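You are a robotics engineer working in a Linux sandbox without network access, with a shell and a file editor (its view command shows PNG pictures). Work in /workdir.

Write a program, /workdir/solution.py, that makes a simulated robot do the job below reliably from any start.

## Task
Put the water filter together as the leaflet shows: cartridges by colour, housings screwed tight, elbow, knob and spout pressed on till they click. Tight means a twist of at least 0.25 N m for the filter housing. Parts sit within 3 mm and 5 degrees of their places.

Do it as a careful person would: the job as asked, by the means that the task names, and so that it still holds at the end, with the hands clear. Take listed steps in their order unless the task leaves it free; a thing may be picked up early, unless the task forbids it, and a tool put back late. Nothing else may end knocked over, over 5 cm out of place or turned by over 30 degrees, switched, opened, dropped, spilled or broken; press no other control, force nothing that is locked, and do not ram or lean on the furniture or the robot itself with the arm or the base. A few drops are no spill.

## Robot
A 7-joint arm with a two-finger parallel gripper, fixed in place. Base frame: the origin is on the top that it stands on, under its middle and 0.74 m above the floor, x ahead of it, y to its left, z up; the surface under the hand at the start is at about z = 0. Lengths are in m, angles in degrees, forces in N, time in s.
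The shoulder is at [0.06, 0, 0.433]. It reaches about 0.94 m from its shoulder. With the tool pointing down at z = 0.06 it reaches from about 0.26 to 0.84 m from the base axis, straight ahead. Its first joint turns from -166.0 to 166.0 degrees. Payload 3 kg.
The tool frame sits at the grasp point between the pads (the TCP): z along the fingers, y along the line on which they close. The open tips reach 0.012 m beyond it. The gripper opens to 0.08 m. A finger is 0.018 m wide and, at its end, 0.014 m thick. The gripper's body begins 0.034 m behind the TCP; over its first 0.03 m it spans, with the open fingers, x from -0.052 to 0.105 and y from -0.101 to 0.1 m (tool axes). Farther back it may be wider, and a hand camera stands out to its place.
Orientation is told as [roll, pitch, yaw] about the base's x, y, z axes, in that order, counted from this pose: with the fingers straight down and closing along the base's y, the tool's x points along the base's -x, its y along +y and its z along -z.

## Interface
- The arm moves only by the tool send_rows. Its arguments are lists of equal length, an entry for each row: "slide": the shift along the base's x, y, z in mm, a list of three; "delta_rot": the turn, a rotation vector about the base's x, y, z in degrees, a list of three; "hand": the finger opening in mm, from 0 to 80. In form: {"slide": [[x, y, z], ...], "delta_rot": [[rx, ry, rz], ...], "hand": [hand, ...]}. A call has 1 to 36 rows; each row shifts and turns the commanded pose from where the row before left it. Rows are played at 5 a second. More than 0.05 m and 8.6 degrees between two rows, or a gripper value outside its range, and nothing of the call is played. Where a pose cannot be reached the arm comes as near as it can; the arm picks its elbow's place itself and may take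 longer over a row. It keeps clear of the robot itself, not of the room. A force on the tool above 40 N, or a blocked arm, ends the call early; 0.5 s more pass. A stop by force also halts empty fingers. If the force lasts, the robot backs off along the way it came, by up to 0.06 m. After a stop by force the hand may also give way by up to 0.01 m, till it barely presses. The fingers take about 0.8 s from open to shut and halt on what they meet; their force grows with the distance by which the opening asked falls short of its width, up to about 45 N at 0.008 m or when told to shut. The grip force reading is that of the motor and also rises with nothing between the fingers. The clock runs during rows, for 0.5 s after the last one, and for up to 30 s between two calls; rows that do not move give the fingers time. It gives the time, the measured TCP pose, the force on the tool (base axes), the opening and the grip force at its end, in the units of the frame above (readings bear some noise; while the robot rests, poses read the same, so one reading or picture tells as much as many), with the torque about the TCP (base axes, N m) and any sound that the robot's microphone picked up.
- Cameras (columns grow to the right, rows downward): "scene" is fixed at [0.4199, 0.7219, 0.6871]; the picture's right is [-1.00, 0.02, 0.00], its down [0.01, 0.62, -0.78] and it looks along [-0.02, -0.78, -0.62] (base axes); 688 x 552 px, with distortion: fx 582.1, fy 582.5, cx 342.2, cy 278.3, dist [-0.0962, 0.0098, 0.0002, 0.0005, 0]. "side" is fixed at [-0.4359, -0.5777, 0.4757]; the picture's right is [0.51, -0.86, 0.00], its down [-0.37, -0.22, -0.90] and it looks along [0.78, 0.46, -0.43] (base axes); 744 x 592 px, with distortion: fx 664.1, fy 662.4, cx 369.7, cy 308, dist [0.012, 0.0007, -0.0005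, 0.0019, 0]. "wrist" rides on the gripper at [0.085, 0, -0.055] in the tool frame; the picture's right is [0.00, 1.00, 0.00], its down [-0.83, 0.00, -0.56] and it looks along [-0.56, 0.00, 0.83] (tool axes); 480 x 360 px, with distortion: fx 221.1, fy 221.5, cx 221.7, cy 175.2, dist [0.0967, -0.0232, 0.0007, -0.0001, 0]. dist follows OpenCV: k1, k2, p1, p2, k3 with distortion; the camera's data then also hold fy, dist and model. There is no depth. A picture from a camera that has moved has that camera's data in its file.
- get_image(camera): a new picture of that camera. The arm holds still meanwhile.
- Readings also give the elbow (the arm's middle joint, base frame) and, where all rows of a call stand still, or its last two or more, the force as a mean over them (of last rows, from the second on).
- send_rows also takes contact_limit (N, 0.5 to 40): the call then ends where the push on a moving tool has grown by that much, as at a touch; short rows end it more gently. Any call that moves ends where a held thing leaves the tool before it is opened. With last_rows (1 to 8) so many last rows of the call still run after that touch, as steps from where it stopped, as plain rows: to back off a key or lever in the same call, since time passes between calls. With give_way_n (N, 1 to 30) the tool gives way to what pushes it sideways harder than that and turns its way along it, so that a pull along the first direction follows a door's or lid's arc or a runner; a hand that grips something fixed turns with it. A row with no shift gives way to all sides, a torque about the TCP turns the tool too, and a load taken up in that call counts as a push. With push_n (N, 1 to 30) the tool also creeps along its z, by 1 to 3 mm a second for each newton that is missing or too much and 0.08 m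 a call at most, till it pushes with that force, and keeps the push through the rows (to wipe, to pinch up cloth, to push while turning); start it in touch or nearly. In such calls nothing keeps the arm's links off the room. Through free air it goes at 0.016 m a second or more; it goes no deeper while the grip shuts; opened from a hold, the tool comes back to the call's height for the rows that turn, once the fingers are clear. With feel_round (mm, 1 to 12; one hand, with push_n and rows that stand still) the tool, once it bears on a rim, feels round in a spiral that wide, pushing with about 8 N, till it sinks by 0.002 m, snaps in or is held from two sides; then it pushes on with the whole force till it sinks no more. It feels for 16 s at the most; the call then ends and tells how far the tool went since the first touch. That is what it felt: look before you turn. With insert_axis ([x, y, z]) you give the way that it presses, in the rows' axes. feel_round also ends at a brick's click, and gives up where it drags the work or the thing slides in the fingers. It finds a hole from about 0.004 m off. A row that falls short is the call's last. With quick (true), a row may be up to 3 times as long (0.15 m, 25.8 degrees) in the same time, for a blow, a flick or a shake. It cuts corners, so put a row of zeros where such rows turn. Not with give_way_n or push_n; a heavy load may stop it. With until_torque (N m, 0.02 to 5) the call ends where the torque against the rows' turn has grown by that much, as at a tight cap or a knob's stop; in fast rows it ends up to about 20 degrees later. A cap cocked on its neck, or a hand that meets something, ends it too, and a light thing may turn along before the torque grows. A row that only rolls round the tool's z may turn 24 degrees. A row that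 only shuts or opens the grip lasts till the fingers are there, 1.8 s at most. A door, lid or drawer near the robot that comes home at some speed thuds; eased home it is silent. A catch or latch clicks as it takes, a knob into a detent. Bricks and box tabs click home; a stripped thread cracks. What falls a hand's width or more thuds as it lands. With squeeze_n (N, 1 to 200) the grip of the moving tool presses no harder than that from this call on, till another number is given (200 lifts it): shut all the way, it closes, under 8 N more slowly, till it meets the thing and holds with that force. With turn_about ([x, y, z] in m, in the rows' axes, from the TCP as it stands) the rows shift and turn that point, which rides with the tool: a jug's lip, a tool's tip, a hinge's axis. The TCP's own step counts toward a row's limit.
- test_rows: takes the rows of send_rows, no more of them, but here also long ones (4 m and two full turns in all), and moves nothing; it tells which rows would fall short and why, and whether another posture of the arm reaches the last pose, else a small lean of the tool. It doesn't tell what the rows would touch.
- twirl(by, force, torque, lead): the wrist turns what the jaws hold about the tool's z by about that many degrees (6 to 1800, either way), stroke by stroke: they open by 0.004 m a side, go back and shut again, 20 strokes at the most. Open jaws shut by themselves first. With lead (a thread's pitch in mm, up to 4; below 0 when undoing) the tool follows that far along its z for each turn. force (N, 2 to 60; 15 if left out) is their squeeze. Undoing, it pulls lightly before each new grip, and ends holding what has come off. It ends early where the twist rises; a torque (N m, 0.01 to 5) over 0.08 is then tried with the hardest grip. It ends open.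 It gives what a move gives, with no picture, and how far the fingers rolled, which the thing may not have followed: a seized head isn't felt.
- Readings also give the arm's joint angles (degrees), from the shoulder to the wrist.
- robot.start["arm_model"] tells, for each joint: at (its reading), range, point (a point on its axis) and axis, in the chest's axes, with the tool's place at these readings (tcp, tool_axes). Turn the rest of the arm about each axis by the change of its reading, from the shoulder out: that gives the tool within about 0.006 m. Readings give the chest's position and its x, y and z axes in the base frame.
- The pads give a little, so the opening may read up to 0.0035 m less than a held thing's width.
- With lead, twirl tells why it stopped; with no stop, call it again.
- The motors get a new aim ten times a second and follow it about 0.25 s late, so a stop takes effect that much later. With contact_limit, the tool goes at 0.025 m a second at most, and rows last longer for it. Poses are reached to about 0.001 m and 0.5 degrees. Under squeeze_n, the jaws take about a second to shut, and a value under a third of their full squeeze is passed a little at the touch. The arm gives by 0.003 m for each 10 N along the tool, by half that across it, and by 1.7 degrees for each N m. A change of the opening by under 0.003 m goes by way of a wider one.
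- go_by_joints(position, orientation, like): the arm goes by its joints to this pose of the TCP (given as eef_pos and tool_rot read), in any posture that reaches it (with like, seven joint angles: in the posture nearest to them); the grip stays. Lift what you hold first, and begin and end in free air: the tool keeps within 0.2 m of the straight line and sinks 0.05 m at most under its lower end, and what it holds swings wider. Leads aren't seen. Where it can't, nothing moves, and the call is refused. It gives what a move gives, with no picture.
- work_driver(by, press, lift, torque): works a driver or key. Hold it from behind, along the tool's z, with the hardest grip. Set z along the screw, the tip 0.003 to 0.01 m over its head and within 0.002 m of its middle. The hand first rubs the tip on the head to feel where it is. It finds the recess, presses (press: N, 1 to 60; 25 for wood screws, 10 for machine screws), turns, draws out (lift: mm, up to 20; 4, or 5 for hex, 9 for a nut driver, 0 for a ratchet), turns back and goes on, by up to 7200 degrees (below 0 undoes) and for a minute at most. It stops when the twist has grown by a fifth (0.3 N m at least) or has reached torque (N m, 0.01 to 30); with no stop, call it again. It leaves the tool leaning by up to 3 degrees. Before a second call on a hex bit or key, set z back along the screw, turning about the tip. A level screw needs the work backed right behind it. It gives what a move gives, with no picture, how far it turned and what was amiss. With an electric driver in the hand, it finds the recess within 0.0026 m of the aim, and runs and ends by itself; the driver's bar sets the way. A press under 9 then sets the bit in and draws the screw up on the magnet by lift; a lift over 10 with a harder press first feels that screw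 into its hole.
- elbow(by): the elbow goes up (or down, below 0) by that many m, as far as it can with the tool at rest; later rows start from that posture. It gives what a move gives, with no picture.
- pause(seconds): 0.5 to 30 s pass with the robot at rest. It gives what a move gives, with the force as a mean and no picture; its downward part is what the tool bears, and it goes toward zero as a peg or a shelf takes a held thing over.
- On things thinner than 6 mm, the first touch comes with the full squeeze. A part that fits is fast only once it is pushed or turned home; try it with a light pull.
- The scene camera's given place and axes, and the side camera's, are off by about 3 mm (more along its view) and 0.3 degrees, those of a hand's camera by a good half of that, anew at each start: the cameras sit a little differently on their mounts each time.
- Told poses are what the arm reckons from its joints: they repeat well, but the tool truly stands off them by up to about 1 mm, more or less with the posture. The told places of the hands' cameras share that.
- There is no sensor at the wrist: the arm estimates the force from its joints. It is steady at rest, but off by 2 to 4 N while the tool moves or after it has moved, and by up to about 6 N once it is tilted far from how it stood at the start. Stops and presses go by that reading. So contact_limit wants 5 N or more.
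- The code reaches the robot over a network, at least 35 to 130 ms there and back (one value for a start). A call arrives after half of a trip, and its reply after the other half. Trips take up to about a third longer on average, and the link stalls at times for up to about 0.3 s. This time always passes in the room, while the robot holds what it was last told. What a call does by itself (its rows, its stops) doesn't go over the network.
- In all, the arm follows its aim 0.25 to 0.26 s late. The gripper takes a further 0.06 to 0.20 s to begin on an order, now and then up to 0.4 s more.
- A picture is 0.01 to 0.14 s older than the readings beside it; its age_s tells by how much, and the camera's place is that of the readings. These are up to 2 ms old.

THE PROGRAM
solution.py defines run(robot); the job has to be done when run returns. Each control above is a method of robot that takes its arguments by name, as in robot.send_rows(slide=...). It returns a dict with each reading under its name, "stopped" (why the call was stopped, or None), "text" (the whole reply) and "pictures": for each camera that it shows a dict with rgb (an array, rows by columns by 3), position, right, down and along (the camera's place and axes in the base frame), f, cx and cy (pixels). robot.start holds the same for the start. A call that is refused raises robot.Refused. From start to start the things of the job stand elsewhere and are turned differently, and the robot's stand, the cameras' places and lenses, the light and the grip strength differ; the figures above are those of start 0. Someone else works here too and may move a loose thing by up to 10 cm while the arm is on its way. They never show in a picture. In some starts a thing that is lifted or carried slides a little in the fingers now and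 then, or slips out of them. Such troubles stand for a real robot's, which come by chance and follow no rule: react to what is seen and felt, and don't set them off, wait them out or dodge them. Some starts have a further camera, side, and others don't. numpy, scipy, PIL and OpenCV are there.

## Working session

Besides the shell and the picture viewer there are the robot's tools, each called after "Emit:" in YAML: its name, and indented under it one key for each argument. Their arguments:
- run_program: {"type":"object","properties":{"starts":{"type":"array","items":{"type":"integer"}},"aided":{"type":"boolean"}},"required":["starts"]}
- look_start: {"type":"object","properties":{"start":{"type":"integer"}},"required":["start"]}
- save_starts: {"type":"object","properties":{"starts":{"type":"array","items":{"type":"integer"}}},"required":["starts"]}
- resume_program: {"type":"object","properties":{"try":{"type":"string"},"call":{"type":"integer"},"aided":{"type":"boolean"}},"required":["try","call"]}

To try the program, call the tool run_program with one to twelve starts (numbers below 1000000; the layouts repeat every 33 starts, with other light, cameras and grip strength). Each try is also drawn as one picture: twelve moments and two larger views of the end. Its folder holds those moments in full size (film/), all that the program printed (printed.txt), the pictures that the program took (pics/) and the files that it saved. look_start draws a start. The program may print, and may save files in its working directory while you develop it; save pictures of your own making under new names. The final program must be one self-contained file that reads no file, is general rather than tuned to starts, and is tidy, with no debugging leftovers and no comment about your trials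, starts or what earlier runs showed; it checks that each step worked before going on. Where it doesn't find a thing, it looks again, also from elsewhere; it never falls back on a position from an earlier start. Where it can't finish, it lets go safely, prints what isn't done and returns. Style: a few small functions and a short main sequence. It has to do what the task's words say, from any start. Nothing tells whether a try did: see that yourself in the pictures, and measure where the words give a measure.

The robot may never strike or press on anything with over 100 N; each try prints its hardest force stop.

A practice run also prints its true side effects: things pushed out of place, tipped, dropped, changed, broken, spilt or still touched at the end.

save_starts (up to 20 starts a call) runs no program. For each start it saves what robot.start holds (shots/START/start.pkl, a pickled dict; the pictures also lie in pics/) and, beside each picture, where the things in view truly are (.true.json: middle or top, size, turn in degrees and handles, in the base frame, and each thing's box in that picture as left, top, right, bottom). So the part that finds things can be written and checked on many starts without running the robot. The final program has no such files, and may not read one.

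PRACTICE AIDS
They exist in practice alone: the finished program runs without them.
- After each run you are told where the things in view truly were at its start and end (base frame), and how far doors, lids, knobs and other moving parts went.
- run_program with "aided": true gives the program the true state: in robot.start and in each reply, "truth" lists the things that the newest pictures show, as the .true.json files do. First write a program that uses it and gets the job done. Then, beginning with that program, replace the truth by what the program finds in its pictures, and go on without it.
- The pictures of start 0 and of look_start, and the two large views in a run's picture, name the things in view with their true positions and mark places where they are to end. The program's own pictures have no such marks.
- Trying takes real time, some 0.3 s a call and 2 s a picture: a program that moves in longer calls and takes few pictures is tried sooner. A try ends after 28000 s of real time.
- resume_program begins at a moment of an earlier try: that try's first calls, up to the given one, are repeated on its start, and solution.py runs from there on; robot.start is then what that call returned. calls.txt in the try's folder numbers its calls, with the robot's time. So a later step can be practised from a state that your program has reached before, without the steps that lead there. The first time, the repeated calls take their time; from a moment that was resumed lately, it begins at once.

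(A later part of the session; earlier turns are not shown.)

```bash
cd /workdir; cat src/e_reach.py src/f_arm.py
```

```text
# ---------------------------------------------------------------- reaching

SHOULDER, UPPER_ARM, FOREARM, WRIST = np.array([(60, 0, 433), (82.5, 0, 316), (-82.5, 0, 384), (88, 0, -207)])
LOWEST, HIGHEST = np.array([(-164, -99, -164, 32, -164, -33, -209), (164, 99, 164, 174, 164, 179, 119)])
CAMERA = shift((85, 0, -55)) @ turn(Y, -34)
BLOCKED = 100       # costs from here on mean that it can't be done

# Balls (x, y, z, radius) that fill a finger, the rest of the hand and the forearm.
FINGER_BALLS = np.array([(x, y, 12.3, 0) for x in (-9, 9) for y in (0, 13)]
                        + [(-2, 7, 4.5, 7), (2, 7, 4.5, 7), (0, 9.5, -8, 9), (0, 16, -23, 10)])
HAND_BALLS = np.array([(0, y, -56, 23) for y in span(82, 20.5)] + [(0, y, -92, 33) for y in span(70, 28)]
                      + [(x, y, z, 14) for x in (80, 95) for y in (-5, 5) for z in (-58, -76)]
                      + [(50, 0, -72, 18), (-42, 0, -57, 16), (-42, 0, -75, 16), (0, 0, -148, 54), (0, 0, -205, 60)]
                      + [(-20, -68, -119, 23), (20, -68, -119, 23), (0, -45, -125, 36)])
ARM_BALLS = np.array([(0, 0, 0, 80), (-82, 0, 100, 70), (-82, 0, 200, 75), (-82, 0, 300, 85), (-82, 0, 384, 85)])


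def finger_balls(opening):
    return np.vstack([(FINGER_BALLS + (0, opening / 2, 0, 0)) * (1, side, 1, 1) for side in (1, -1)])


def forearm_and_tool(joints):
    q = np.moveaxis(joints, -1, 0)
    forearm = shift(SHOULDER) @ turn(Z, q[0]) @ turn(Y, q[1]) @ turn(Z, q[2]) @ shift(UPPER_ARM) @ turn(Y, q[3])
    wrist = forearm @ shift(FOREARM) @ turn(Z, q[4]) @ turn(Y, q[5] - 180)
    return forearm, wrist @ shift(WRIST) @ turn(Z, -q[6]) @ turn(Y, 180)


def joints_for(tool, roll):
    """The joint angles that reach a pose with the last joint at roll; nan where there are none."""
    wrist = tool @ turn(Y, 180) @ turn(Z, roll) @ shift(-WRIST)
    way = -place_of(inverse(wrist), SHOULDER)
    upper, fore = length(UPPER_ARM), length(FOREARM)
    with np.errstate(invalid="ignore"):
        bend = np.degrees(np.arccos((length(way) ** 2 - upper ** 2 - fore ** 2) / (2 * upper * fore))
                          + np.arcsin(UPPER_ARM[0] / upper) - np.arcsin(FOREARM[0] / fore))
        bent_way = place_of(turn(Y, -bend), UPPER_ARM) + FOREARM
        nod = np.degrees(np.arctan2(-way[..., 0], way[..., 2]) - np.arccos(bent_way[..., 2] / length(way[..., ::2])))
    swing = heading((turn(Y, nod)[..., :3, :3] @ way[..., None])[..., 0] * bent_way[..., :1] * (1, -1, 1))
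    shoulder = wrist @ turn(Y, -nod) @ turn(Z, -swing) @ turn(Y, -bend)
    side = np.where(shoulder[..., 2, :1] > 0, -1, 1)
    return np.stack(np.broadcast_arrays(heading(side * shoulder[..., :3, 2]), side[..., 0] * lean(shoulder),
                                        heading(side * shoulder[..., 2, :2] * (-1, 1)), bend, swing, (nod + 270) % 360 - 90, roll), -1)


def postures(tools):
    """For each row of tool poses: the least strain with which the arm passes them, and its joint angles."""
    joints = joints_for(tools[:, None], np.arange(LOWEST[6] + 4, HIGHEST[6], 6.)[:, None])
    margin = np.minimum(joints - LOWEST, HIGHEST - joints)
    strain = (np.where(margin > 1.5, 3 * np.exp(-np.abs(margin) / 5), BLOCKED).sum(-1)
              + np.nan_to_num((joints[..., 2] / 60) ** 2 + (joints[..., 4] / 70) ** 2)).max(-1)
    return strain.min(1), joints[np.arange(len(tools)), strain.argmin(1)]


def gaps(poses, balls, things, floor=0):
    """How far each of the balls, carried in each of the poses, stays from the table and the things."""
    centres = apply(poses, balls[:, :3])
    radii = np.broadcast_to(balls[:, 3], centres.shape[:-1])
    gap = centres[..., 2] - radii - floor
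    for thing in things:
        near = length(centres - thing.middle) < thing.shape.bound + radii + 40
        gap[near] = np.minimum(gap[near], thing.shape.distance(apply(inverse(thing.pose), centres[near])) - radii[near])
    return gap


def crowding(poses, balls, things, least, comfort, floor=0):
    """A cost that is small where the balls stay clear by more than the comfort, and rises steeply as they come to the least gap."""
    gap = gaps(poses, balls, things, floor).min(-1, initial=1e3)
    spare = (gap - least) / comfort
    return np.where(spare < 0, BLOCKED + least - gap, 4 * np.exp(-np.abs(spare)) + 20 * np.exp(-8 * np.abs(spare)))


def arm_crowding(joints, things):
    return crowding(forearm_and_tool(joints)[0], ARM_BALLS, [thing for thing in things if thing.kind is not COLUMN], 2, 14)


def way_in(tools):
    """The open hand comes and goes along its fingers."""
    return withdrawn(tools[..., None, :, :], [0, 12, 30, 55, 85])


def way_out(tools, rise):
    """With a part, the hand first rises and then backs away."""
    return withdrawn(raised(tools[..., None, :, :], [rise / 2, rise, rise, rise]), [0, 0, 35, 70])


def effort(tools, opening, things, rise=0, load=np.zeros((0, 4)), held=np.eye(4)):
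    """The cost of working at each tool pose, and the joint angles where the way in and the way out end.

    The load is the balls of a part, and held its pose in the hand.
    """
    cost, ends = np.full(len(tools), 1. * BLOCKED), np.zeros((len(tools), 2, 7))
    free = np.flatnonzero(gaps(tools, np.vstack([finger_balls(opening), HAND_BALLS]), []).min(-1) > .3)
    if len(free):
        come, leave = way_in(tools[free]), way_out(tools[free], rise)
        cost[free] = (crowding(come, finger_balls(opening), things, .3, 2).max(1)
                      + crowding(np.concatenate([come, leave], 1), HAND_BALLS, things, .5, 11).max(1)
                      + crowding(leave[:, 2:] @ np.broadcast_to(held, tools.shape)[free, None], load, things, 2, 5).max(1))
        free = free[cost[free] < BLOCKED]
    if len(free):
        come, leave = way_in(tools[free]), way_out(tools[free], rise)
        strain, joints = postures(np.stack([come[:, -1], leave[:, -1], tools[free]], 1))
        cost[free] += strain + arm_crowding(np.nan_to_num(joints), things).max(1) + ((180 - lean(tools[free])) / 45) ** 2
        ends[free] = joints[:, :2]
    return cost, ends


def heights_over(joints):
    """Postures above this one, with the tool turned alike, and last the folded arm."""
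    lifts = np.array([(0, -a, 0, -b, 0, a + b, 0) for a in (0, 10, 22, 40) for b in (0, 14, 32)])
    folded = heading(place_of(forearm_and_tool(joints)[1]) - SHOULDER), -25, 0, 135, 0, 70, joints[6]
    return np.vstack([joints + lifts[1:], folded])


def leg_costs(starts, ends, balls, things):
    """The cost of going straight by the joints from each start to each end. A tight spot may always be left."""
    change = ends - starts[:, None]
    size = np.abs(change * (1, 1, 1, 1, .6, .6, .3)).max(-1)
    shares = np.linspace(0, 1, 2 + int(size.max() / 2.5))
    joints = starts[:, None, None] + change[:, :, None] * shares[:, None]
    crowd = crowding(forearm_and_tool(joints)[1], balls, things, 2, 14) + arm_crowding(joints, things)
    crowd = np.where(crowd <= crowd[..., :1], np.minimum(crowd, 15), crowd)[..., 1:]
    return (size > 0) * (.3 + size / 60 + 3 * crowd.max(-1) + crowd.mean(-1) * size / 8)


def route(start, goal, balls, things):
    """The postures to pass on the way to the goal; where the plain ways are barred, others are tried at random."""
    dice = np.random.default_rng(0)
    for spread in (0, 5, 10, 10, 20, 20):
        ups, downs = (np.vstack([end, np.clip(dice.normal(heights_over(end), spread), LOWEST + 8, HIGHEST - 8)]) for end in (start, goal))
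        cost = (leg_costs(start[None], ups, balls, things).T + leg_costs(ups, downs, balls, things)
                + leg_costs(downs, goal[None], balls, things).T)
        up, down = np.unravel_index(cost.argmin(), cost.shape)
        if cost[up, down] < 3 * BLOCKED:
            return [ups[up]] * bool(up) + [downs[down]] * bool(down) + [goal]
    raise Trouble("there is no free way for the arm")


# ------------------------------------------------------------------ moving

class Arm:
    """The robot's controls in mm, with its latest readings."""

    def __init__(self, robot):
        self.robot, self.opening, self.mount, self.clicks = robot, 80, np.eye(4), 0
        self.read(robot.start)

    def read(self, reply):
        self.tool = shift(np.array(reply["eef_pos"]) * 1000)
        self.tool[:3, :3] = Rotation.from_euler("xyz", reply["tool_rot"], degrees=True).as_matrix() * (-1, 1, -1)
        self.joints, self.width = np.array(reply["joint angles"]), reply["gripper_width"] * 1000
        self.push, self.stopped, self.text = reply["contact_force"][2], reply["stopped"], reply["text"]
        self.clicks += ("snap" in self.text) - ("pop" in self.text)
        self.rolled = reply.get("fingers rolled", 0)

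    def call(self, control, **arguments):
        try:
            self.read(getattr(self.robot, control)(**arguments))
        except self.robot.Refused as refusal:
            raise Trouble(f"{control} was refused: {refusal}") from None

    def as_rows(self, steps):
        steps = np.array(steps, float)
        return dict(slide=steps[:, :3].tolist(), delta_rot=steps[:, 3:].tolist(), hand=[float(self.opening)] * len(steps))

    def rows_through(self, poses):
        return self.as_rows([difference(a, b) for a, b in zip([self.tool, *poses], poses)])

    def grip(self, opening):
        if opening != self.opening:
            self.opening = opening
            self.nudge((0, 0, 0))

    def nudge(self, vector):
        self.call("send_rows", **self.as_rows([(*vector, 0, 0, 0)]))

    def slide(self, goal, pace=20, **limits):
        """Goes straight to the goal, by the pace in each row."""
        way = difference(self.tool, goal)
        count = int(np.clip(np.ceil(max(length(way[:3]) / pace, length(way[3:]) / 6)), 1, 36))
        self.call("send_rows", **self.as_rows([way / count] * count), **limits)

    def glide(self, goal, pace=20):
        """As slide, where nothing should be in the way."""
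        for _ in range(2):
            self.slide(goal, pace)
            if self.stopped:
                raise Trouble(f"the hand was stopped: {self.stopped}")
            if length(place_of(self.tool - goal)) < 3.5:
                return
        raise Trouble("the hand fell short")

    def can_pass(self, poses):
        return "every row is in reach" in self.robot.test_rows(**self.rows_through(poses))["text"]

    def hop(self, goal):
        """Goes straight by the joints, in short stages; where the robot refuses one, the tool is led along that way."""
        count = int(np.ceil((np.abs(goal - self.joints) * (1, 1, 1, 1, 1, 1, .3)).max() / 45 - .02))
        for joints in np.linspace(self.joints, goal, count + 1)[1:]:
            tools = forearm_and_tool(np.linspace(self.joints, joints, 31))[1]
            angles = Rotation.from_matrix(tools[-1, :3, :3] * (-1, 1, -1)).as_euler("xyz", degrees=True)
            try:
                self.call("go_by_joints", position=(place_of(tools[-1]) / 1000).tolist(), orientation=angles.tolist(), like=joints.tolist())
            except Trouble:
                self.call("send_rows", **self.rows_through(tools[1:]))
            if self.stopped or length(place_of(self.tool - tools[-1])) > 15:
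                raise Trouble(f"the arm was stopped: {self.stopped}")

    def view(self):
        return View(self.robot.get_image(camera="wrist")["pictures"]["wrist"], self.tool, self.width, self.mount)
```

```bash
cd /workdir; cat src/g_cell.py src/h_survey.py
```

```text
class Cell:
    """What stands where, and the arm's moves and looks among it."""

    def __init__(self, robot):
        self.arm = Arm(robot)
        self.room = [Thing(STAND, np.eye(4)), Thing(COLUMN, np.eye(4))]
        self.base = self.mat = self.held = None     # the held thing's pose is told in the tool's frame
        self.loose, self.fitted = [], []            # the fitted things' poses are told in the base's frame
        self.focus = None                           # the thing being worked on, where it last stood
        self.surveyed, self.fence = False, None    # the fence's lines enclose all that was found
        self.tried, self.balked = [], []            # tool poses of this attempt at a step, and of its failed attempts
        self.taken, self.glimpses = None, []        # the held thing's pose when it was taken, and the views of it since
        self.upset = set()                          # kinds of which a part has fallen or was found lying

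    def things(self, *but):
        fitted = [Thing(thing.kind, self.base.pose @ thing.pose) for thing in self.fitted]
        return [thing for thing in (*self.room, self.mat, self.base, *self.loose, *fitted) if thing and thing not in but]

    def is_on_base(self, thing):
        x, y, z = place_of(inverse(self.base.pose), thing.middle)
        return abs(x) < 180 and abs(y) < 63 and z > 30

    def misses(self, kind):
        return sum(thing.kind is kind for thing in (*self.fitted, *self.loose, self.held) if thing) < kind.count

    def take(self, thing):
        self.taken, self.glimpses = inverse(self.arm.tool) @ thing.pose, []
        self.held = Thing(thing.kind, self.taken)
        if thing is self.base:
            self.base = None
        else:
            self.loose.remove(thing)

    def holds(self):
        """Whether a thing is still between the fingers. One that has slipped out is looked for below them, or on its seat."""
        if self.held and self.arm.width < 2:
            thing, (kind, seat) = self.leave(), STEPS[len(self.fitted)]
            self.upset.add(thing.kind)
            over_seat = thing.kind is kind and self.is_on_base(thing)
            thing.pose = raised(self.base.pose @ seat, kind.drop) if over_seat else raised(thing.pose, -place_of(thing.pose)[2])
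        return bool(self.held)

    def in_hand(self):
        return [Thing(self.held.kind, self.arm.tool @ self.held.pose)] if self.held else []

    def leave(self):
        thing, self.held = self.in_hand()[0], None
        if thing.kind is BASE:
            self.base = thing
        else:
            self.loose.append(thing)
        self.focus = thing
        return thing

    def load(self):
        """The balls of the held thing in the tool's frame."""
        if not self.held:
            return np.zeros((0, 4))
        return np.c_[apply(self.held.pose, self.held.shape.balls[:, :3]), self.held.shape.balls[:, 3]]

    def hand(self, opening=0):
        """The balls of the hand, of all that its fingers may sweep, and of its load."""
        openings = [self.arm.width] if self.held else np.linspace(0, max(opening, self.arm.width), 3)
        return np.vstack([*map(finger_balls, openings), HAND_BALLS, self.load()])

    def reluctance(self, tools):
        """A cost for each tool pose that is like one which has failed before."""
        return sum(20 * (np.abs((tools - balked) * (1, 1, 1, .003)).max((1, 2)) < .3) for balked in self.balked)

    def travel(self, goal):
        try:
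            for joints in route(self.arm.joints, goal, self.hand(), self.things()):
                self.arm.hop(joints)
        except Trouble:
            self.balked.append(forearm_and_tool(goal)[1])
            raise

    def view_from(self, joints):
        self.travel(joints)
        if not self.held:
            self.arm.grip(80)
        return self.arm.view()

    def look_at(self, point, distance, earlier=()):
        """A view of the point from about that far, from another side than the earlier views."""
        yaw, slant, far = grid(np.arange(0, 360, 20), (-10, 12, 25, 38, 52), np.array([1, 1.3, 1.7, 2.2]) * distance).T
        cameras = shift(point) @ turn(Z, yaw) @ withdrawn(turn(Y, 180 - slant), far)
        tools, eyes = cameras @ inverse(CAMERA), place_of(cameras)
        things, unknown = self.things(), 180 * any(kind.tall and self.misses(kind) for kind in PARTS)
        cost, joints = postures(tools[:, None])
        joints = np.nan_to_num(joints[:, 0])
        cost += crowding(tools, self.hand(80), things, 20, 15) + crowding(tools, self.hand(80), [], 10, 5, unknown) + arm_crowding(joints, things)
        cost += np.abs(joints - self.arm.joints).max(1) / 70 + 6 * far / distance + ((slant - 30) / 20) ** 2 + self.reluctance(tools)
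        blockers = [thing for thing in things if thing.shape.distance(apply(inverse(thing.pose), [point]))[0] > 3]
        for spot in point + circle(12, (0, 120, 240)) + 5 * Z:
            cost += 4 * hidden(np.tile(spot, (len(eyes), 1)), eyes, blockers)
        for view in earlier:
            cost += 8 * np.exp(-(length(unit(eyes - point) - unit(place_of(view.pose) - point)) / .45) ** 2)
        if cost.min() > BLOCKED:
            raise Trouble("there is no place to look from")
        return self.view_from(joints[cost.argmin()])

    def inspect(self, points, distance=210):
        views = []
        for point in points:
            views.append(self.look_at(point, distance, views))
        return views


# --------------------------------------------------------------- surveying

EVERYWHERE = SHOULDER * FLAT, 960


def sweep(cell):
    """Views from high above all round the robot: first straight down, then outward on the way back."""
    bearings = np.linspace(-120, 104, 17)[::1 if cell.arm.joints[0] < 0 else -1]
    views = []
    for bearing, tilt in [*product(bearings[::2], [30]), *product(bearings[-2::-2], [2])]:
        tool = shift((60, 0, 370)) @ turn(Z, bearing) @ shift((380, 0, 0)) @ turn(Y, 180 + tilt)
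        views.append(cell.view_from(postures(tool[None, None])[1][0, 0]))
    return views


def sure_of(thing, least, name):
    if not thing or thing.likeness < least:
        raise Trouble(f"the {name} was not found")
    return thing


def find_base(views, others):
    bosses = sites(ring_cue(22.7), views, EVERYWHERE, 47.2, 5, others)
    sockets = sites(ring_cue(12), views, EVERYWHERE, 53.3, 4, others)
    found = [turned_about(BASE, bosses, [(0, 14, 0)], views), turned_about(BASE, sockets, [(150, 20, 0), (-150, 12, 0)], views)]
    return sure_of(best_of(filter(None, found)), .25, "base")


def map_room(cell, views):
    """Finds the leaflet, the mat and the wall, which stay where they are."""
    leaflet = sure_of(find_leaflet(views), .2, "leaflet")
    others = [*cell.room, leaflet]
    seals = sites(ring_cue(28.5), views, EVERYWHERE, 18, 6, others)
    mat = sure_of(turned_about(MAT, seals, [(0, y, 0) for y in (-90, 0, 90)], views), .3, "mat")
    cell.room += [leaflet, sure_of(find_wall(views, mat, others), .2, "wall")]
    cell.mat = mat


def calibrate(cell, views):
    """Finds how the camera really sits on the hand, from the base as seen from all round."""
    views = views + cell.inspect(apply(cell.base.pose, [(x, 0, 55) for x in (-110, -110, 0, 0, 120, 120)]))
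    for _ in range(2):
        cell.base.pose = refine(BASE.shape, cell.base.pose, views, (3, 3, .3, 0, 0, 1), others=cell.room, mount_spread=(2, 2, 2, .2, .2, .2))
    cell.mat.pose = refine(MAT.shape, cell.mat.pose, views, (2, 2, 0, 0, 0, .5), others=cell.room)
    return views


def refit_base(cell, views, moved=False):
    others = cell.things(cell.base) + cell.in_hand()
    pose = climb(BASE, cell.base.pose[None], views, (4, 4, 0, 0, 0, 2), others).pose if moved else cell.base.pose
    pose = refine(BASE.shape, pose, views, (1.5, 1.5, 0, 0, 0, .4), others=others)
    if sum(view.outline(BASE.shape, pose, others)[3].sum() for view in views) < 80:
        return
    if match(BASE.shape, pose[None], views, others)[0] < .15:
        cell.surveyed = False
        raise Trouble("the base is not where it was")
    cell.base.pose = pose


def is_likely(thing):
    """Glass and chrome show fewer clear edges than the other parts."""
    return thing.likeness > (.25 if thing.kind is SPOUT or thing.kind is HOUSING and place_of(thing.pose)[2] > 25 else .35)


def is_apart(cell, thing):
    """Whether the thing has its place to itself. On the base, parts of different kinds go into one another."""
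    others = [other for other in cell.things(cell.mat) if place_of(thing.pose)[2] < 25 or other in cell.loose or other.kind is thing.kind]
    return gaps(thing.pose, thing.shape.balls * (1, 1, 1, 0), others, -100).min() > .5


def scrutinise(cell, thing):
    """What two close looks show at the thing's place, and those looks."""
    views = cell.inspect([thing.middle] * 2)
    kind, others = thing.kind, cell.things(thing)
    if cell.is_on_base(thing):
        refit_base(cell, views)
        poses = raised(thing.pose, np.arange(-kind.drop - 4, 20, .5))[:, None] @ turn(Z, [0] if kind.round else span(12, 2))
        if kind is SEAL:
            leans = twist([(0, 0, 0, *circle(angle, spin)) for angle, spin in [(0, 0), *product((10, 15, 20), SPINS[::2])]])
            poses = shift(place_of(poses[::2])) @ leans
        return settle(kind, poses.reshape(-1, 4, 4), views, others), views
    if kind is SPOUT:
        return best_of([Thing(kind, thing.pose), *find_spout(views, cell.mat, others)]), views
    site = shift(place_of(thing.pose, kind.patch[1] * Z) * FLAT)
    found = [settle(kind, site @ rests(kind, [tumble], kind.patch[1] * Z), views, others)
             for kind in ((STOPPER, KNOB) if kind.colour == BLUE else [kind]) for tumble in (UPRIGHT, *kind.tumbles)]
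    return max(found, key=lambda thing: thing.likeness - .05 * (lean(thing.pose) > 5)), views


def find_parts(cell, views, region, earlier, fallen):
    """Adds the missing parts to the loose ones, after a close look at all that are doubtful or alike."""
    for kind in filter(cell.misses, PARTS):
        home = (cell.base.middle * FLAT, 560) if kind.tall else (cell.mat.middle * FLAT, 440)
        regions = [region or home] + [(place_of(cell.base.pose, 32 * Z), 184)] * (fallen and cell.fence is not None)
        guesses = (find_spout(views, cell.mat, cell.things()) if kind is SPOUT
                   else [thing for area in regions for thing in sightings(kind, views, area, cell.things(), fallen)])
        guesses += [Thing(kind, thing.pose, .45) for thing in earlier if thing.kind is kind]
        for thing in sorted(guesses, key=lambda thing: -thing.likeness):
            if cell.misses(kind) and thing.likeness > .25 and is_apart(cell, thing):
                if thing.likeness < (.5 if kind.tall else .6) or kind.colour == BLUE or fallen:
                    thing = scrutinise(cell, thing)[0]
                if is_likely(thing) and cell.misses(thing.kind) and is_apart(cell, thing):
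                    cell.loose.append(thing)


def search(cell, offset):
    """Closer views all over the table."""
    spots = [SHOULDER * FLAT + circle(radius, bearing + offset) for radius, step in ((250, 60), (650, 30)) for bearing in span(120, step)]
    return [cell.look_at(spot, 300) for spot in spots if gaps(shift(spot + 20 * Z), POINT, cell.room)[0] > 10]


def survey(cell):
    """Finds the base and every part that is not yet on it."""
    first = not cell.mat
    views = sweep(cell)
    earlier, cell.loose = dict.fromkeys(filter(None, [*cell.loose, cell.focus])), []
    cell.base = find_base(views, cell.room)
    if first:
        map_room(cell, views)
        views = calibrate(cell, views)
    else:
        cell.mat = climb(MAT, cell.mat.pose[None], facing(views, cell.mat.middle), (8, 8, 0, 0, 0, 3), cell.room)
    find_parts(cell, views, None, earlier, not first)
    for offset in (0, 15):
        if any(map(cell.misses, PARTS)):
            views += search(cell, offset)
            find_parts(cell, views, EVERYWHERE, earlier, True)
    if cell.fence is None:
        places = [apply(cell.base.pose, grid((-175, 175), (-58, 58), [0])), apply(cell.mat.pose, MAT.shape.edges[0])]
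        cell.fence = ConvexHull(np.vstack(places + [thing.middle for thing in cell.loose])[:, :2]).equations
    cell.focus, cell.surveyed = None, True


def find_again(cell, thing):
    """Looks round the place where a part was last known to be."""
    cell.loose = [other for other in cell.loose if other is not thing]
    place = thing.middle * FLAT
    find_parts(cell, cell.inspect([place] * 3, 300), (place, 200), [thing], True)
```

```bash
cd /workdir; cat src/i_handling.py
```

```text
# ---------------------------------------------------------------- handling

HEADROOM = 12
FEELING = sorted(grid(span(9.2, 2.3), span(4, 2), [0]), key=lambda offset: length(offset * (1, 2.2, 0)))


def cheapest(cell, tools, opening, things, *carrying, handicap=0):
    """The cost, the index and the end postures of the easiest of the tool poses."""
    cost, ends = effort(tools, opening, things, *carrying)
    cost += cell.reluctance(tools) + handicap
    return cost.min(), cost.argmin(), ends[cost.argmin()]


def go_near(cell, tool, joints, path):
    """Takes the posture from which the work at the tool pose begins, and makes sure that the arm can follow the path."""
    cell.tried.append(tool)
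    cell.travel(joints)
    if not cell.arm.can_pass(path):
        raise Trouble("the arm can't reach in this way")


def ease_to(cell, tool):
    """The last stretch, which ends at a touch."""
    cell.arm.slide(tool, 4, contact_limit=10)
    if length(place_of(cell.arm.tool - tool)) > 2.5:
        raise Trouble("something is in the fingers' way")


def lift_of(thing):
    """How far a thing has to rise to come free."""
    return HEADROOM + thing.kind.depth * (place_of(thing.pose)[2] > 25 or thing.kind in (SCREEN, SPOUT))


def turnings(kind, pose):
    """The poses that come to the same for this kind of thing."""
    return pose @ turn(Z, SPINS if kind.round else [0])


def rough_grips(thing):
    """Grips from above round the whole of a lying part, whichever way it points."""
    rims, found = apply(thing.pose, thing.shape.rims), []
    middle = place_of(thing.pose, thing.shape.middle * Z)
    for frame in shift((*middle[:2], rims[:, 2].min() + 3)) @ turn(Z, range(0, 360, 15)):
        along, across, _ = apply(inverse(frame), rims).T
        across = across[np.abs(along) < 10]
        found += [(inverse(thing.pose) @ frame @ poses, width, 40) for poses, width, _
                  in grips(np.ptp(across), Y * (across.min() + across.max()) / 2, 0, span(40, 20), above=True) if width < 69]
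    return found


def plan_grip(cell, thing, goals, choices=None):
    """The grip that best suits both the thing's place and one of the goals, if any does.

    It gives the tool's pose on the thing, the width and the posture to begin from.
    """
    kind, things, least, plan = thing.kind, cell.things(thing), BLOCKED, None
    for poses, width, handicap in choices or kind.grips:
        if handicap + ((180 - lean(thing.pose @ poses).max()) / 45) ** 2 < least:
            cost, k, ends = cheapest(cell, thing.pose @ poses, width + 11, things, lift_of(thing), kind.shape.balls, inverse(poses))
            if cost + handicap < least:
                cost += cheapest(cell, goals @ poses[k], width + kind.slack, things, kind.depth + HEADROOM, kind.shape.balls, inverse(poses[k]))[0]
            if cost + handicap < least:
                least, plan = cost + handicap, (poses[k], width, ends[0])
    return plan


def is_peg(cell, thing, width):
    """The two ends of a fallen stopper look alike, but a light grip tells the thinner peg from the cap."""
    if thing.kind is not STOPPER or STOPPER not in cell.upset or width > 14:
        return False
    cell.arm.grip(12)
    return cell.arm.width < 13.3


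def pick(cell, thing, plan, views):
    """Takes up a thing, which the views show, in the planned grip. One that proves to be upside down is left where it is."""
    if not plan:
        raise Trouble(f"there is no way to grip the {thing.kind.name}")
    arm, others, (grip, width, joints) = cell.arm, cell.things(thing), plan
    arm.grip(width + 11)
    tool = thing.pose @ grip
    go_near(cell, tool, joints, [tool, *way_out(tool, lift_of(thing))])
    thing.pose = refine(thing.shape, thing.pose, [*views, arm.view()], (1.5, 1.5, .3, .3, .3, 1), others=others)
    arm.glide(withdrawn(thing.pose @ grip, 25))
    if match(thing.shape, thing.pose[None], [arm.view()], others)[0] < .1:
        raise Trouble(f"the {thing.kind.name} is not where it was")
    ease_to(cell, thing.pose @ grip)
    if is_peg(cell, thing, width):
        thing.pose = thing.pose @ STOPPER_TURNED
        arm.grip(width + 11)
        arm.glide(withdrawn(arm.tool, 85))
        return
    arm.grip(0)
    if abs(arm.width - width) > 2.5:
        arm.grip(width + 11)
        raise Trouble(f"the grip missed the {thing.kind.name}")
    cell.take(thing)
    if thing.kind is not BASE:
        for pose in way_out(arm.tool, lift_of(thing))[1::2]:
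            arm.glide(pose, 12)


def level_axes(tool):
    """Upright axes at the tool, with y along the line on which its fingers close."""
    return shift(place_of(tool)) @ turn(Z, heading(tool[:3, 1]) - 90)


def refit_held(cell, view):
    """Finds from the latest views how the held thing sits between the fingers, where it may have slid down or swung."""
    view.told = inverse(view.tool) @ view.told
    cell.glimpses = [*cell.glimpses[-2:], view]
    shape, axes = cell.held.shape, inverse(view.tool) @ level_axes(view.tool)
    slips = grid([0], [0], np.arange(-14, 5), [0], span(20, 1), [0])
    poses = axes @ twist(slips) @ inverse(axes) @ cell.taken
    pose = poses[np.argmax(match(shape, poses, cell.glimpses) - length(slips) / 60)]
    cell.held.pose = refine(shape, pose, cell.glimpses, (.5, .5, 1, .5, .7, 1), axes)


def carry(cell, goals):
    """Brings the held thing near the easiest of the goals, and gives that goal."""
    kind, rise = cell.held.kind, cell.held.kind.depth + HEADROOM
    tools = goals @ inverse(cell.held.pose)
    cost, k, ends = cheapest(cell, tools, cell.arm.width + kind.slack, cell.things(), rise, kind.shape.balls, cell.held.pose)
    if cost >= BLOCKED:
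        raise Trouble(f"the {kind.name} can't be set down in this grip")
    go_near(cell, tools[k], ends[1], [raised(tools[k], rise), tools[k], withdrawn(tools[k], 85)])
    return goals[k]


def shortfall(cell, goal):
    """The way from the held thing's foot to the goal."""
    return place_of(goal - cell.arm.tool @ cell.held.pose)


def descend(cell, goal, rim, force):
    """Lowers the held thing from above a rim to the goal or to a touch, and tells how far it stays above the goal."""
    arm = cell.arm
    arm.glide(raised(goal @ inverse(cell.held.pose), rim + 7))
    for height, pace in [(rim + 3, 2), *[(20, 5), (7, 3)] * bool(rim > 30), (-1, 2)]:
        arm.slide(shift(shortfall(cell, raised(goal, height))) @ arm.tool, pace, contact_limit=force)
        if arm.stopped:
            break
    return -shortfall(cell, goal)[2]


def press(arm, clicks):
    """Pushes the held part down till it has clicked once more and is home, eases off, and tells whether it has clicked."""
    for _ in range(14):
        if arm.push < (27 if arm.clicks == clicks else 8):
            arm.nudge(-1.2 * Z)
    arm.nudge(max(arm.push - 9, 0) / 3.3 * Z)
    return arm.clicks > clicks


def lower(cell, aim, to_click=False):
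    """Slides the held thing into the place that aim gives.

    Where it lands on a rim it feels round for the hole, most of all along the line on which it may have swung.
    """
    arm, kind = cell.arm, cell.held.kind
    rim, clicks = kind.depth, arm.clicks
    arm.glide(raised(aim() @ inverse(cell.held.pose), rim + HEADROOM))
    for count, force in (1, 8), (7, 12), (17, 12):
        goal = aim()
        for offset in FEELING[:count]:
            height = descend(cell, shift(level_axes(arm.tool)[:3, :3] @ offset) @ goal, rim, force)
            if (height < kind.depth / 2 and press(arm, clicks)) if to_click else height < 4:
                return
            rim = max(height, kind.depth * to_click)
            arm.glide(raised(arm.tool, rim - height + HEADROOM))
    raise Trouble(f"the {kind.name} does not go in")


def let_go(cell):
    arm = cell.arm
    arm.grip(arm.width + cell.held.kind.slack)
    thing = cell.leave()
    arm.glide(withdrawn(arm.tool, 85))
    return thing


def set_down(cell, goals):
    def aim():
        refit_held(cell, cell.arm.view())
        return raised(goal, -2)

    goal = carry(cell, goals)
    lower(cell, aim)
    return let_go(cell)


def set_in(cell, seat):
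    """Brings the held part to its seat on the base, steering by the pictures, and leaves it there."""
    def aim():
        view = cell.arm.view()
        refit_base(cell, [view])
        refit_held(cell, view)
        return cell.base.pose @ seat

    kind, clicks = cell.held.kind, cell.arm.clicks
    seat = inverse(cell.base.pose) @ carry(cell, turnings(kind, raised(cell.base.pose @ seat, kind.drop)))
    lower(cell, aim, kind.clicks)
    thing = let_go(cell)
    if kind.clicks and cell.arm.clicks == clicks:
        raise Trouble(f"the {kind.name} has come off again")
    return thing


def hover_over(cell, poses, opening, *but, handicap=0):
    """Brings the open hand to just above the easiest of some poses on the base, and gives that pose."""
    cell.arm.grip(opening)
    cost, k, ends = cheapest(cell, cell.base.pose @ poses, opening, cell.things(*but), handicap=handicap)
    if cost >= BLOCKED:
        raise Trouble("there is no room to work over the base")
    tool = cell.base.pose @ poses[k]
    go_near(cell, tool, ends[0], [tool])
    refit_base(cell, [cell.arm.view()])
    cell.arm.glide(withdrawn(cell.base.pose @ poses[k], 25))
    return cell.base.pose @ poses[k]
```

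```bash
cd /workdir; cat src/j_job.py
```

```text
# ----------------------------------------------------------------- the job

TRIES = 7
FAILURES = Trouble, ValueError, IndexError      # the last two come where the pictures leave nothing to compute with
THREAD_PITCH, THREAD_END = 2.5, 36.5
FOOTPRINT = grid(span(175, 14), span(58, 14.5), [11], [0])
HAND_ROOM = np.array([(x, 14, 230, 120) for x in BOSSES] + [(x, 14, 170, 110) for x in (-230, 210)])


def awkwardness(cell, poses):
    """How ill each of the poses would suit the base while it is worked on."""
    far = length(apply(poses, [(x, 14, 0) for x in (-150, 150, *BOSSES)])[..., :2] - SHOULDER[:2])
    near = np.maximum((320, 320, 350, 350, 350) - far, 0) / (25, 25, 12, 12, 12)
    return (near ** 2 + (np.maximum(far - 680, 0) / 40) ** 2).sum(1) + crowding(poses, HAND_ROOM, cell.room, -60, 25)


def is_fenced(cell, points):
    """Whether the points lie among the places where the job's things were found, and so on free table."""
    return (points[..., :2] @ cell.fence[:, :2].T + cell.fence[:, 2]).max(-1) < 25


def lifted_way(cell, move):
    """The poses through which the base is carried, as high as the stand's overhang allows, and last where it stands."""
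    way = cell.base.pose @ twist(np.linspace(0, move, 8))
    top = np.vstack([FOOTPRINT + (0, 0, 22, 0), BASE.shape.balls])
    lift = next((lift for lift in (40, 30, 22) if gaps(raised(way, lift), top, cell.room, -100).min() > -3), 15)
    return np.concatenate([raised(way, lift), way[-1:]])


def in_the_way(cell, way):
    return [thing for thing in cell.things(cell.base) if gaps(way, FOOTPRINT, [thing], -100).min() < 8]


def better_place(cell):
    """The way to a handier pose for the base, if that is worth the while; few loose parts may stand in it."""
    here = cell.base.pose
    moves = grid(span(210, 15), span(210, 15), [0], [0], [0], span(45, 7.5))
    moves = moves[is_fenced(cell, apply(here @ twist(moves), grid((-175, 175), (-58, 58), [0]))).all(1)]
    poses = here @ twist(moves)
    cost = awkwardness(cell, poses) + length(moves * (1, 1, 1, 1, 1, 3)) / 80 + 2
    best, least = None, awkwardness(cell, here[None])[0]
    for k in np.argsort(cost):
        if cost[k] < least:
            way = lifted_way(cell, moves[k])
            met = in_the_way(cell, way)
            cost[k] += sum(8 if thing.kind.tumbles else BLOCKED for thing in met)
            cost[k] += crowding(poses[k], FOOTPRINT, cell.things(cell.base, *met), 7, 12, -100)
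            if cost[k] < least:
                best, least = way, cost[k]
    return best


def free_spot(cell, thing, reserved=()):
    """A handy place on the table, near the thing and well clear of all others."""
    places = grid(span(700, 20), span(700, 20), [0])
    spots, others = shift(places[is_fenced(cell, places)]), [*cell.things(thing), *reserved]
    cost = (((length((place_of(spots) - SHOULDER)[:, :2]) - 470) / 90) ** 2 + length(place_of(spots) - thing.middle) / 150
            + 3 * crowding(spots, np.array([(0, 0, 10, 40)]), others, 0, 25, -100)
            + 2 * crowding(spots, np.array([(0, 0, 110, 60)]), others, 0, 40, -100))
    return spots[cost.argmin()]


def locate(cell, thing):
    """Brings a loose part's pose up to date; gives the views of it."""
    cell.focus = thing
    found, views = scrutinise(cell, thing)
    if not is_likely(found) or found.kind is not thing.kind:
        raise Trouble(f"the {thing.kind.name} is not where it was")
    if lean(found.pose) > 20:
        cell.upset.add(thing.kind)
    upside_down = thing.kind is STOPPER and lean(thing.pose) > 90 > lean(found.pose)
    thing.pose = found.pose @ STOPPER_TURNED if upside_down else found.pose
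    return views


def layings(thing, spot):
    """Sets of poses in which a part may be left on a spot: from upright to ever more tipped, and last as it lies but pointing outward."""
    for tip in range(0, 20 if thing.kind.tall else max(int(lean(thing.pose)) - 25, 1), 15):
        spins = turn(Z, SPINS[::3])[:, None] @ turn(Y, tip) if tip else np.eye(4)
        poses = (spins @ turn(Z, SPINS) @ shift(-thing.shape.middle * Z)).reshape(-1, 4, 4)
        yield spot @ raised(poses, 3 - apply(poses, thing.shape.rims)[..., 2].min(1))
    lying = shift(-thing.middle * FLAT) @ raised(thing.pose, 3 - apply(thing.pose, thing.shape.rims)[:, 2].min())
    yield spot @ turn(Z, heading(place_of(spot) - SHOULDER) - heading(lying[:3, 2]) + span(60, 20)) @ lying


def reposition(cell, thing, views, reserved=()):
    """Moves a part to a free spot, and leaves it there as nearly upright as the hand can turn it."""
    for goals in layings(thing, free_spot(cell, thing, reserved)):
        if plan := plan_grip(cell, thing, goals):
            break
    pick(cell, thing, plan or plan_grip(cell, thing, goals, rough_grips(thing)), views)
    return set_down(cell, goals) if cell.held else thing


def follow_base(cell):
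    refit_base(cell, cell.inspect(apply(cell.base.pose, [(-120, -30, 40), (120, -30, 40)])), moved=True)


def make_room(cell):
    """Moves the base, if it stands too near to the robot to be worked on."""
    arm, way = cell.arm, better_place(cell)
    if way is None:
        return
    for thing in in_the_way(cell, way):
        locate(cell, reposition(cell, thing, locate(cell, thing), [Thing(BASE, raised(pose, -place_of(pose)[2])) for pose in way]))
    cell.focus, cell.surveyed = cell.base, False
    views = cell.inspect([cell.base.middle])
    refit_base(cell, views)
    choices = [grip for grip in BASE.grips if gaps(grip[0], HAND_BALLS, [Thing(BASE, np.eye(4))]).min() > 2]
    pick(cell, cell.base, plan_grip(cell, cell.base, way[-1:], choices), views)
    for pose in way[0], way[-2], raised(way[-1], 8):
        arm.glide(pose @ inverse(cell.held.pose), 10)
    arm.slide(raised(arm.tool, -10), 2)
    let_go(cell)
    cell.base.pose = way[-1]
    follow_base(cell)
    cell.focus, cell.surveyed = None, True


def fetch(cell, thing, views, goals):
    """Takes up a part for one of the goals; as long as no grip serves both ends, it is repositioned."""
    for _ in range(6):
        plan = plan_grip(cell, thing, goals)
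        if plan or not thing.kind.tumbles:
            pick(cell, thing, plan, views)
        else:
            thing = reposition(cell, thing, views)
        if cell.held:
            return
        views = locate(cell, thing)
    raise Trouble(f"the {thing.kind.name} can't be turned the right way up")


def off_seat(cell, thing, seat):
    return inverse(cell.base.pose @ seat) @ thing.pose


def is_seated(cell, thing, seat):
    """Parts can't sink into their seats, so heights below them count less. Those of seals and housings show poorly."""
    off = off_seat(cell, thing, seat)
    x, y, z = place_of(off)
    height = (max(z, 0) + min(z + 3, 0)) / (2 if thing.kind in (SEAL, HOUSING) else 1)
    return length(np.array([x, y, height])) < 2.8 and lean(off) < 5


def points_right(cell, thing, seat):
    """Whether a part that has clicked home is turned as the leaflet shows."""
    views, angles = cell.inspect([thing.middle] * 2), span(180, 2)
    refit_base(cell, views)
    scores = likeness(thing.kind, cell.base.pose @ seat @ turn(Z, angles), views, cell.things(thing))
    return scores[np.abs(angles) < 5].max() > scores.max() - .05


def coax_seal(cell, seal, seat):
    """Centres a seal that hangs on its boss between the closing fingers, and then pushes it down with their tips."""
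    arm, off = cell.arm, off_seat(cell, seal, seat)
    downhill = heading(off[:2, 2] + place_of(off)[:2] / 50)
    poses = seat @ shift(place_of(off) * FLAT / 2 + 19 * Z) @ turn(Z, downhill + SPINS) @ DOWN
    opening = min(62 + length(place_of(off)[:2]), 80)
    tool = raised(hover_over(cell, poses, opening, seal, handicap=40 * np.cos(np.radians(SPINS)) ** 2), -5.5)
    arm.slide(tool, 4, contact_limit=10)
    tool[:2, 3] = place_of(cell.base.pose @ seat)[:2]
    arm.opening = 56
    arm.slide(tool, .7)
    arm.grip(62)
    arm.glide(raised(tool, 23))
    for opening, height in (38, 16), (49, 2):
        arm.grip(opening)
        arm.slide(raised(tool, height), 2, contact_limit=10)
        arm.nudge(3 * Z)
    arm.glide(raised(tool, 85))
    seal.pose = cell.base.pose @ seat


def choose(cell, kind, seat, goals):
    """The part of this kind that is at the seat already, or else the nearest one that can be gripped."""
    things = sorted((thing for thing in cell.loose if thing.kind is kind), key=lambda thing: length(thing.middle - SHOULDER))
    if not things:
        raise Trouble(f"no {kind.name} was found")
    at_seat = (thing for thing in things if length(place_of(off_seat(cell, thing, seat))) < 35)
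    in_reach = (thing for thing in things if len(things) > 1 and plan_grip(cell, thing, goals))
    return next(chain(at_seat, in_reach, things))


def fit(cell, kind, seat):
    """Puts a part of this kind on its seat and sees that it sits there."""
    goals = turnings(kind, raised(cell.base.pose @ seat, kind.drop))
    thing = choose(cell, kind, seat, goals)
    views = locate(cell, thing)
    hanging = kind is SEAL and length(place_of(off_seat(cell, thing, seat))) < 25
    if kind.clicks or not (hanging or is_seated(cell, thing, seat)):
        fetch(cell, thing, views, goals)
        thing = set_in(cell, seat)
        if not kind.clicks:
            locate(cell, thing)
    for _ in range(3):
        if kind is SEAL and not is_seated(cell, thing, seat):
            coax_seal(cell, thing, seat)
            locate(cell, thing)
    if not (points_right if kind.clicks else is_seated)(cell, thing, seat):
        raise Trouble(f"the {kind.name} does not sit right")
    cell.loose.remove(thing)
    cell.fitted.append(Thing(kind, seat.copy()))
    cell.focus = None


def tighten(cell):
    """Screws the last housing down till it resists, which must not come before the end of its thread."""
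    arm, housing = cell.arm, cell.fitted[-1]
    ease_to(cell, hover_over(cell, raised(housing.pose, 107) @ turn(Z, SPINS) @ DOWN, 63))
    start = place_of(arm.tool)
    for _ in range(3):
        arm.call("twirl", by=1500, force=30, torque=.42, lead=2.7)
        housing.pose[2, 3] = max(housing.pose[2, 3] - arm.rolled * THREAD_PITCH / 360, THREAD_END)
        resists = "rose to the torque" in arm.text
        if arm.stopped or resists:
            break
    arm.opening = 63
    arm.nudge((0, 0, 0))
    cell.base.pose = shift((place_of(arm.tool) - start) * FLAT) @ cell.base.pose
    arm.glide(withdrawn(arm.tool, 85))
    follow_base(cell)
    if not resists or housing.pose[2, 3] > THREAD_END + 2:
        raise Trouble("the housing is not tight")


def parking(cell):
    """The poses in which the held part can be left: where it came from, unless it was taken off the base."""
    kind, origin = cell.held.kind, cell.focus
    if kind is SPOUT:
        return cell.mat.pose @ shift(SPOUT_HOLDER) @ turn(Z, SPINS)
    if cell.is_on_base(origin):
        return free_spot(cell, origin) @ shift(3 * Z) @ turn(Z, SPINS)
    return turnings(kind, origin.pose)


def put_down(cell):
    """Lowers the held thing onto whatever is below it."""
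    cell.arm.slide(raised(cell.arm.tool, -place_of(cell.arm.tool)[2]), 4, contact_limit=8)
    let_go(cell)


def back_off(cell):
    """Brings the hand out into the open, and puts away what it still holds."""
    arm = cell.arm
    arm.nudge((0, 0, 0))
    if cell.holds() and cell.held.kind is BASE:
        put_down(cell)
    ways = raised(arm.tool, np.arange(0, cell.held.kind.depth + 40, 4)) if cell.held else withdrawn(arm.tool, np.arange(0, 88, 4))
    arm.slide(ways[np.minimum(gaps(ways, cell.hand(), cell.things()).min(1), 35).argmax()], 5, contact_limit=12)
    if cell.holds():
        set_down(cell, parking(cell))


def give_up(cell):
    """Empties the hand, if need be on the spot."""
    with suppress(*FAILURES):
        back_off(cell)
    with suppress(*FAILURES):
        if cell.holds():
            put_down(cell)


def achieve(cell, step, *arguments):
    """Does a step. After a failure it looks for the part again, and if need be surveys the whole table."""
    cell.tried, cell.balked = [], []
    for attempt in range(TRIES):
        try:
            if attempt:
                back_off(cell)
            if attempt and cell.focus and cell.surveyed:
                find_again(cell, cell.focus)
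            if attempt == 3 or not cell.surveyed or attempt and any(map(cell.misses, PARTS)):
                survey(cell)
            return step(cell, *arguments)
        except FAILURES as trouble:
            print(f"Attempt {attempt + 1}: {trouble}.")
            cell.tried, cell.balked = [], cell.balked + cell.tried
    raise Trouble("too many attempts have failed")


def run(robot):
    cell = Cell(robot)
    try:
        achieve(cell, make_room)
        for kind, seat in STEPS:
            achieve(cell, fit, kind, seat)
            if kind is HOUSING:
                achieve(cell, tighten)
        print("The filter is put together.")
    except Trouble as trouble:
        print(f"Stopped, as {trouble}. Not fitted:", ", ".join(kind.name for kind, _ in STEPS[len(cell.fitted):]))
        give_up(cell)
```

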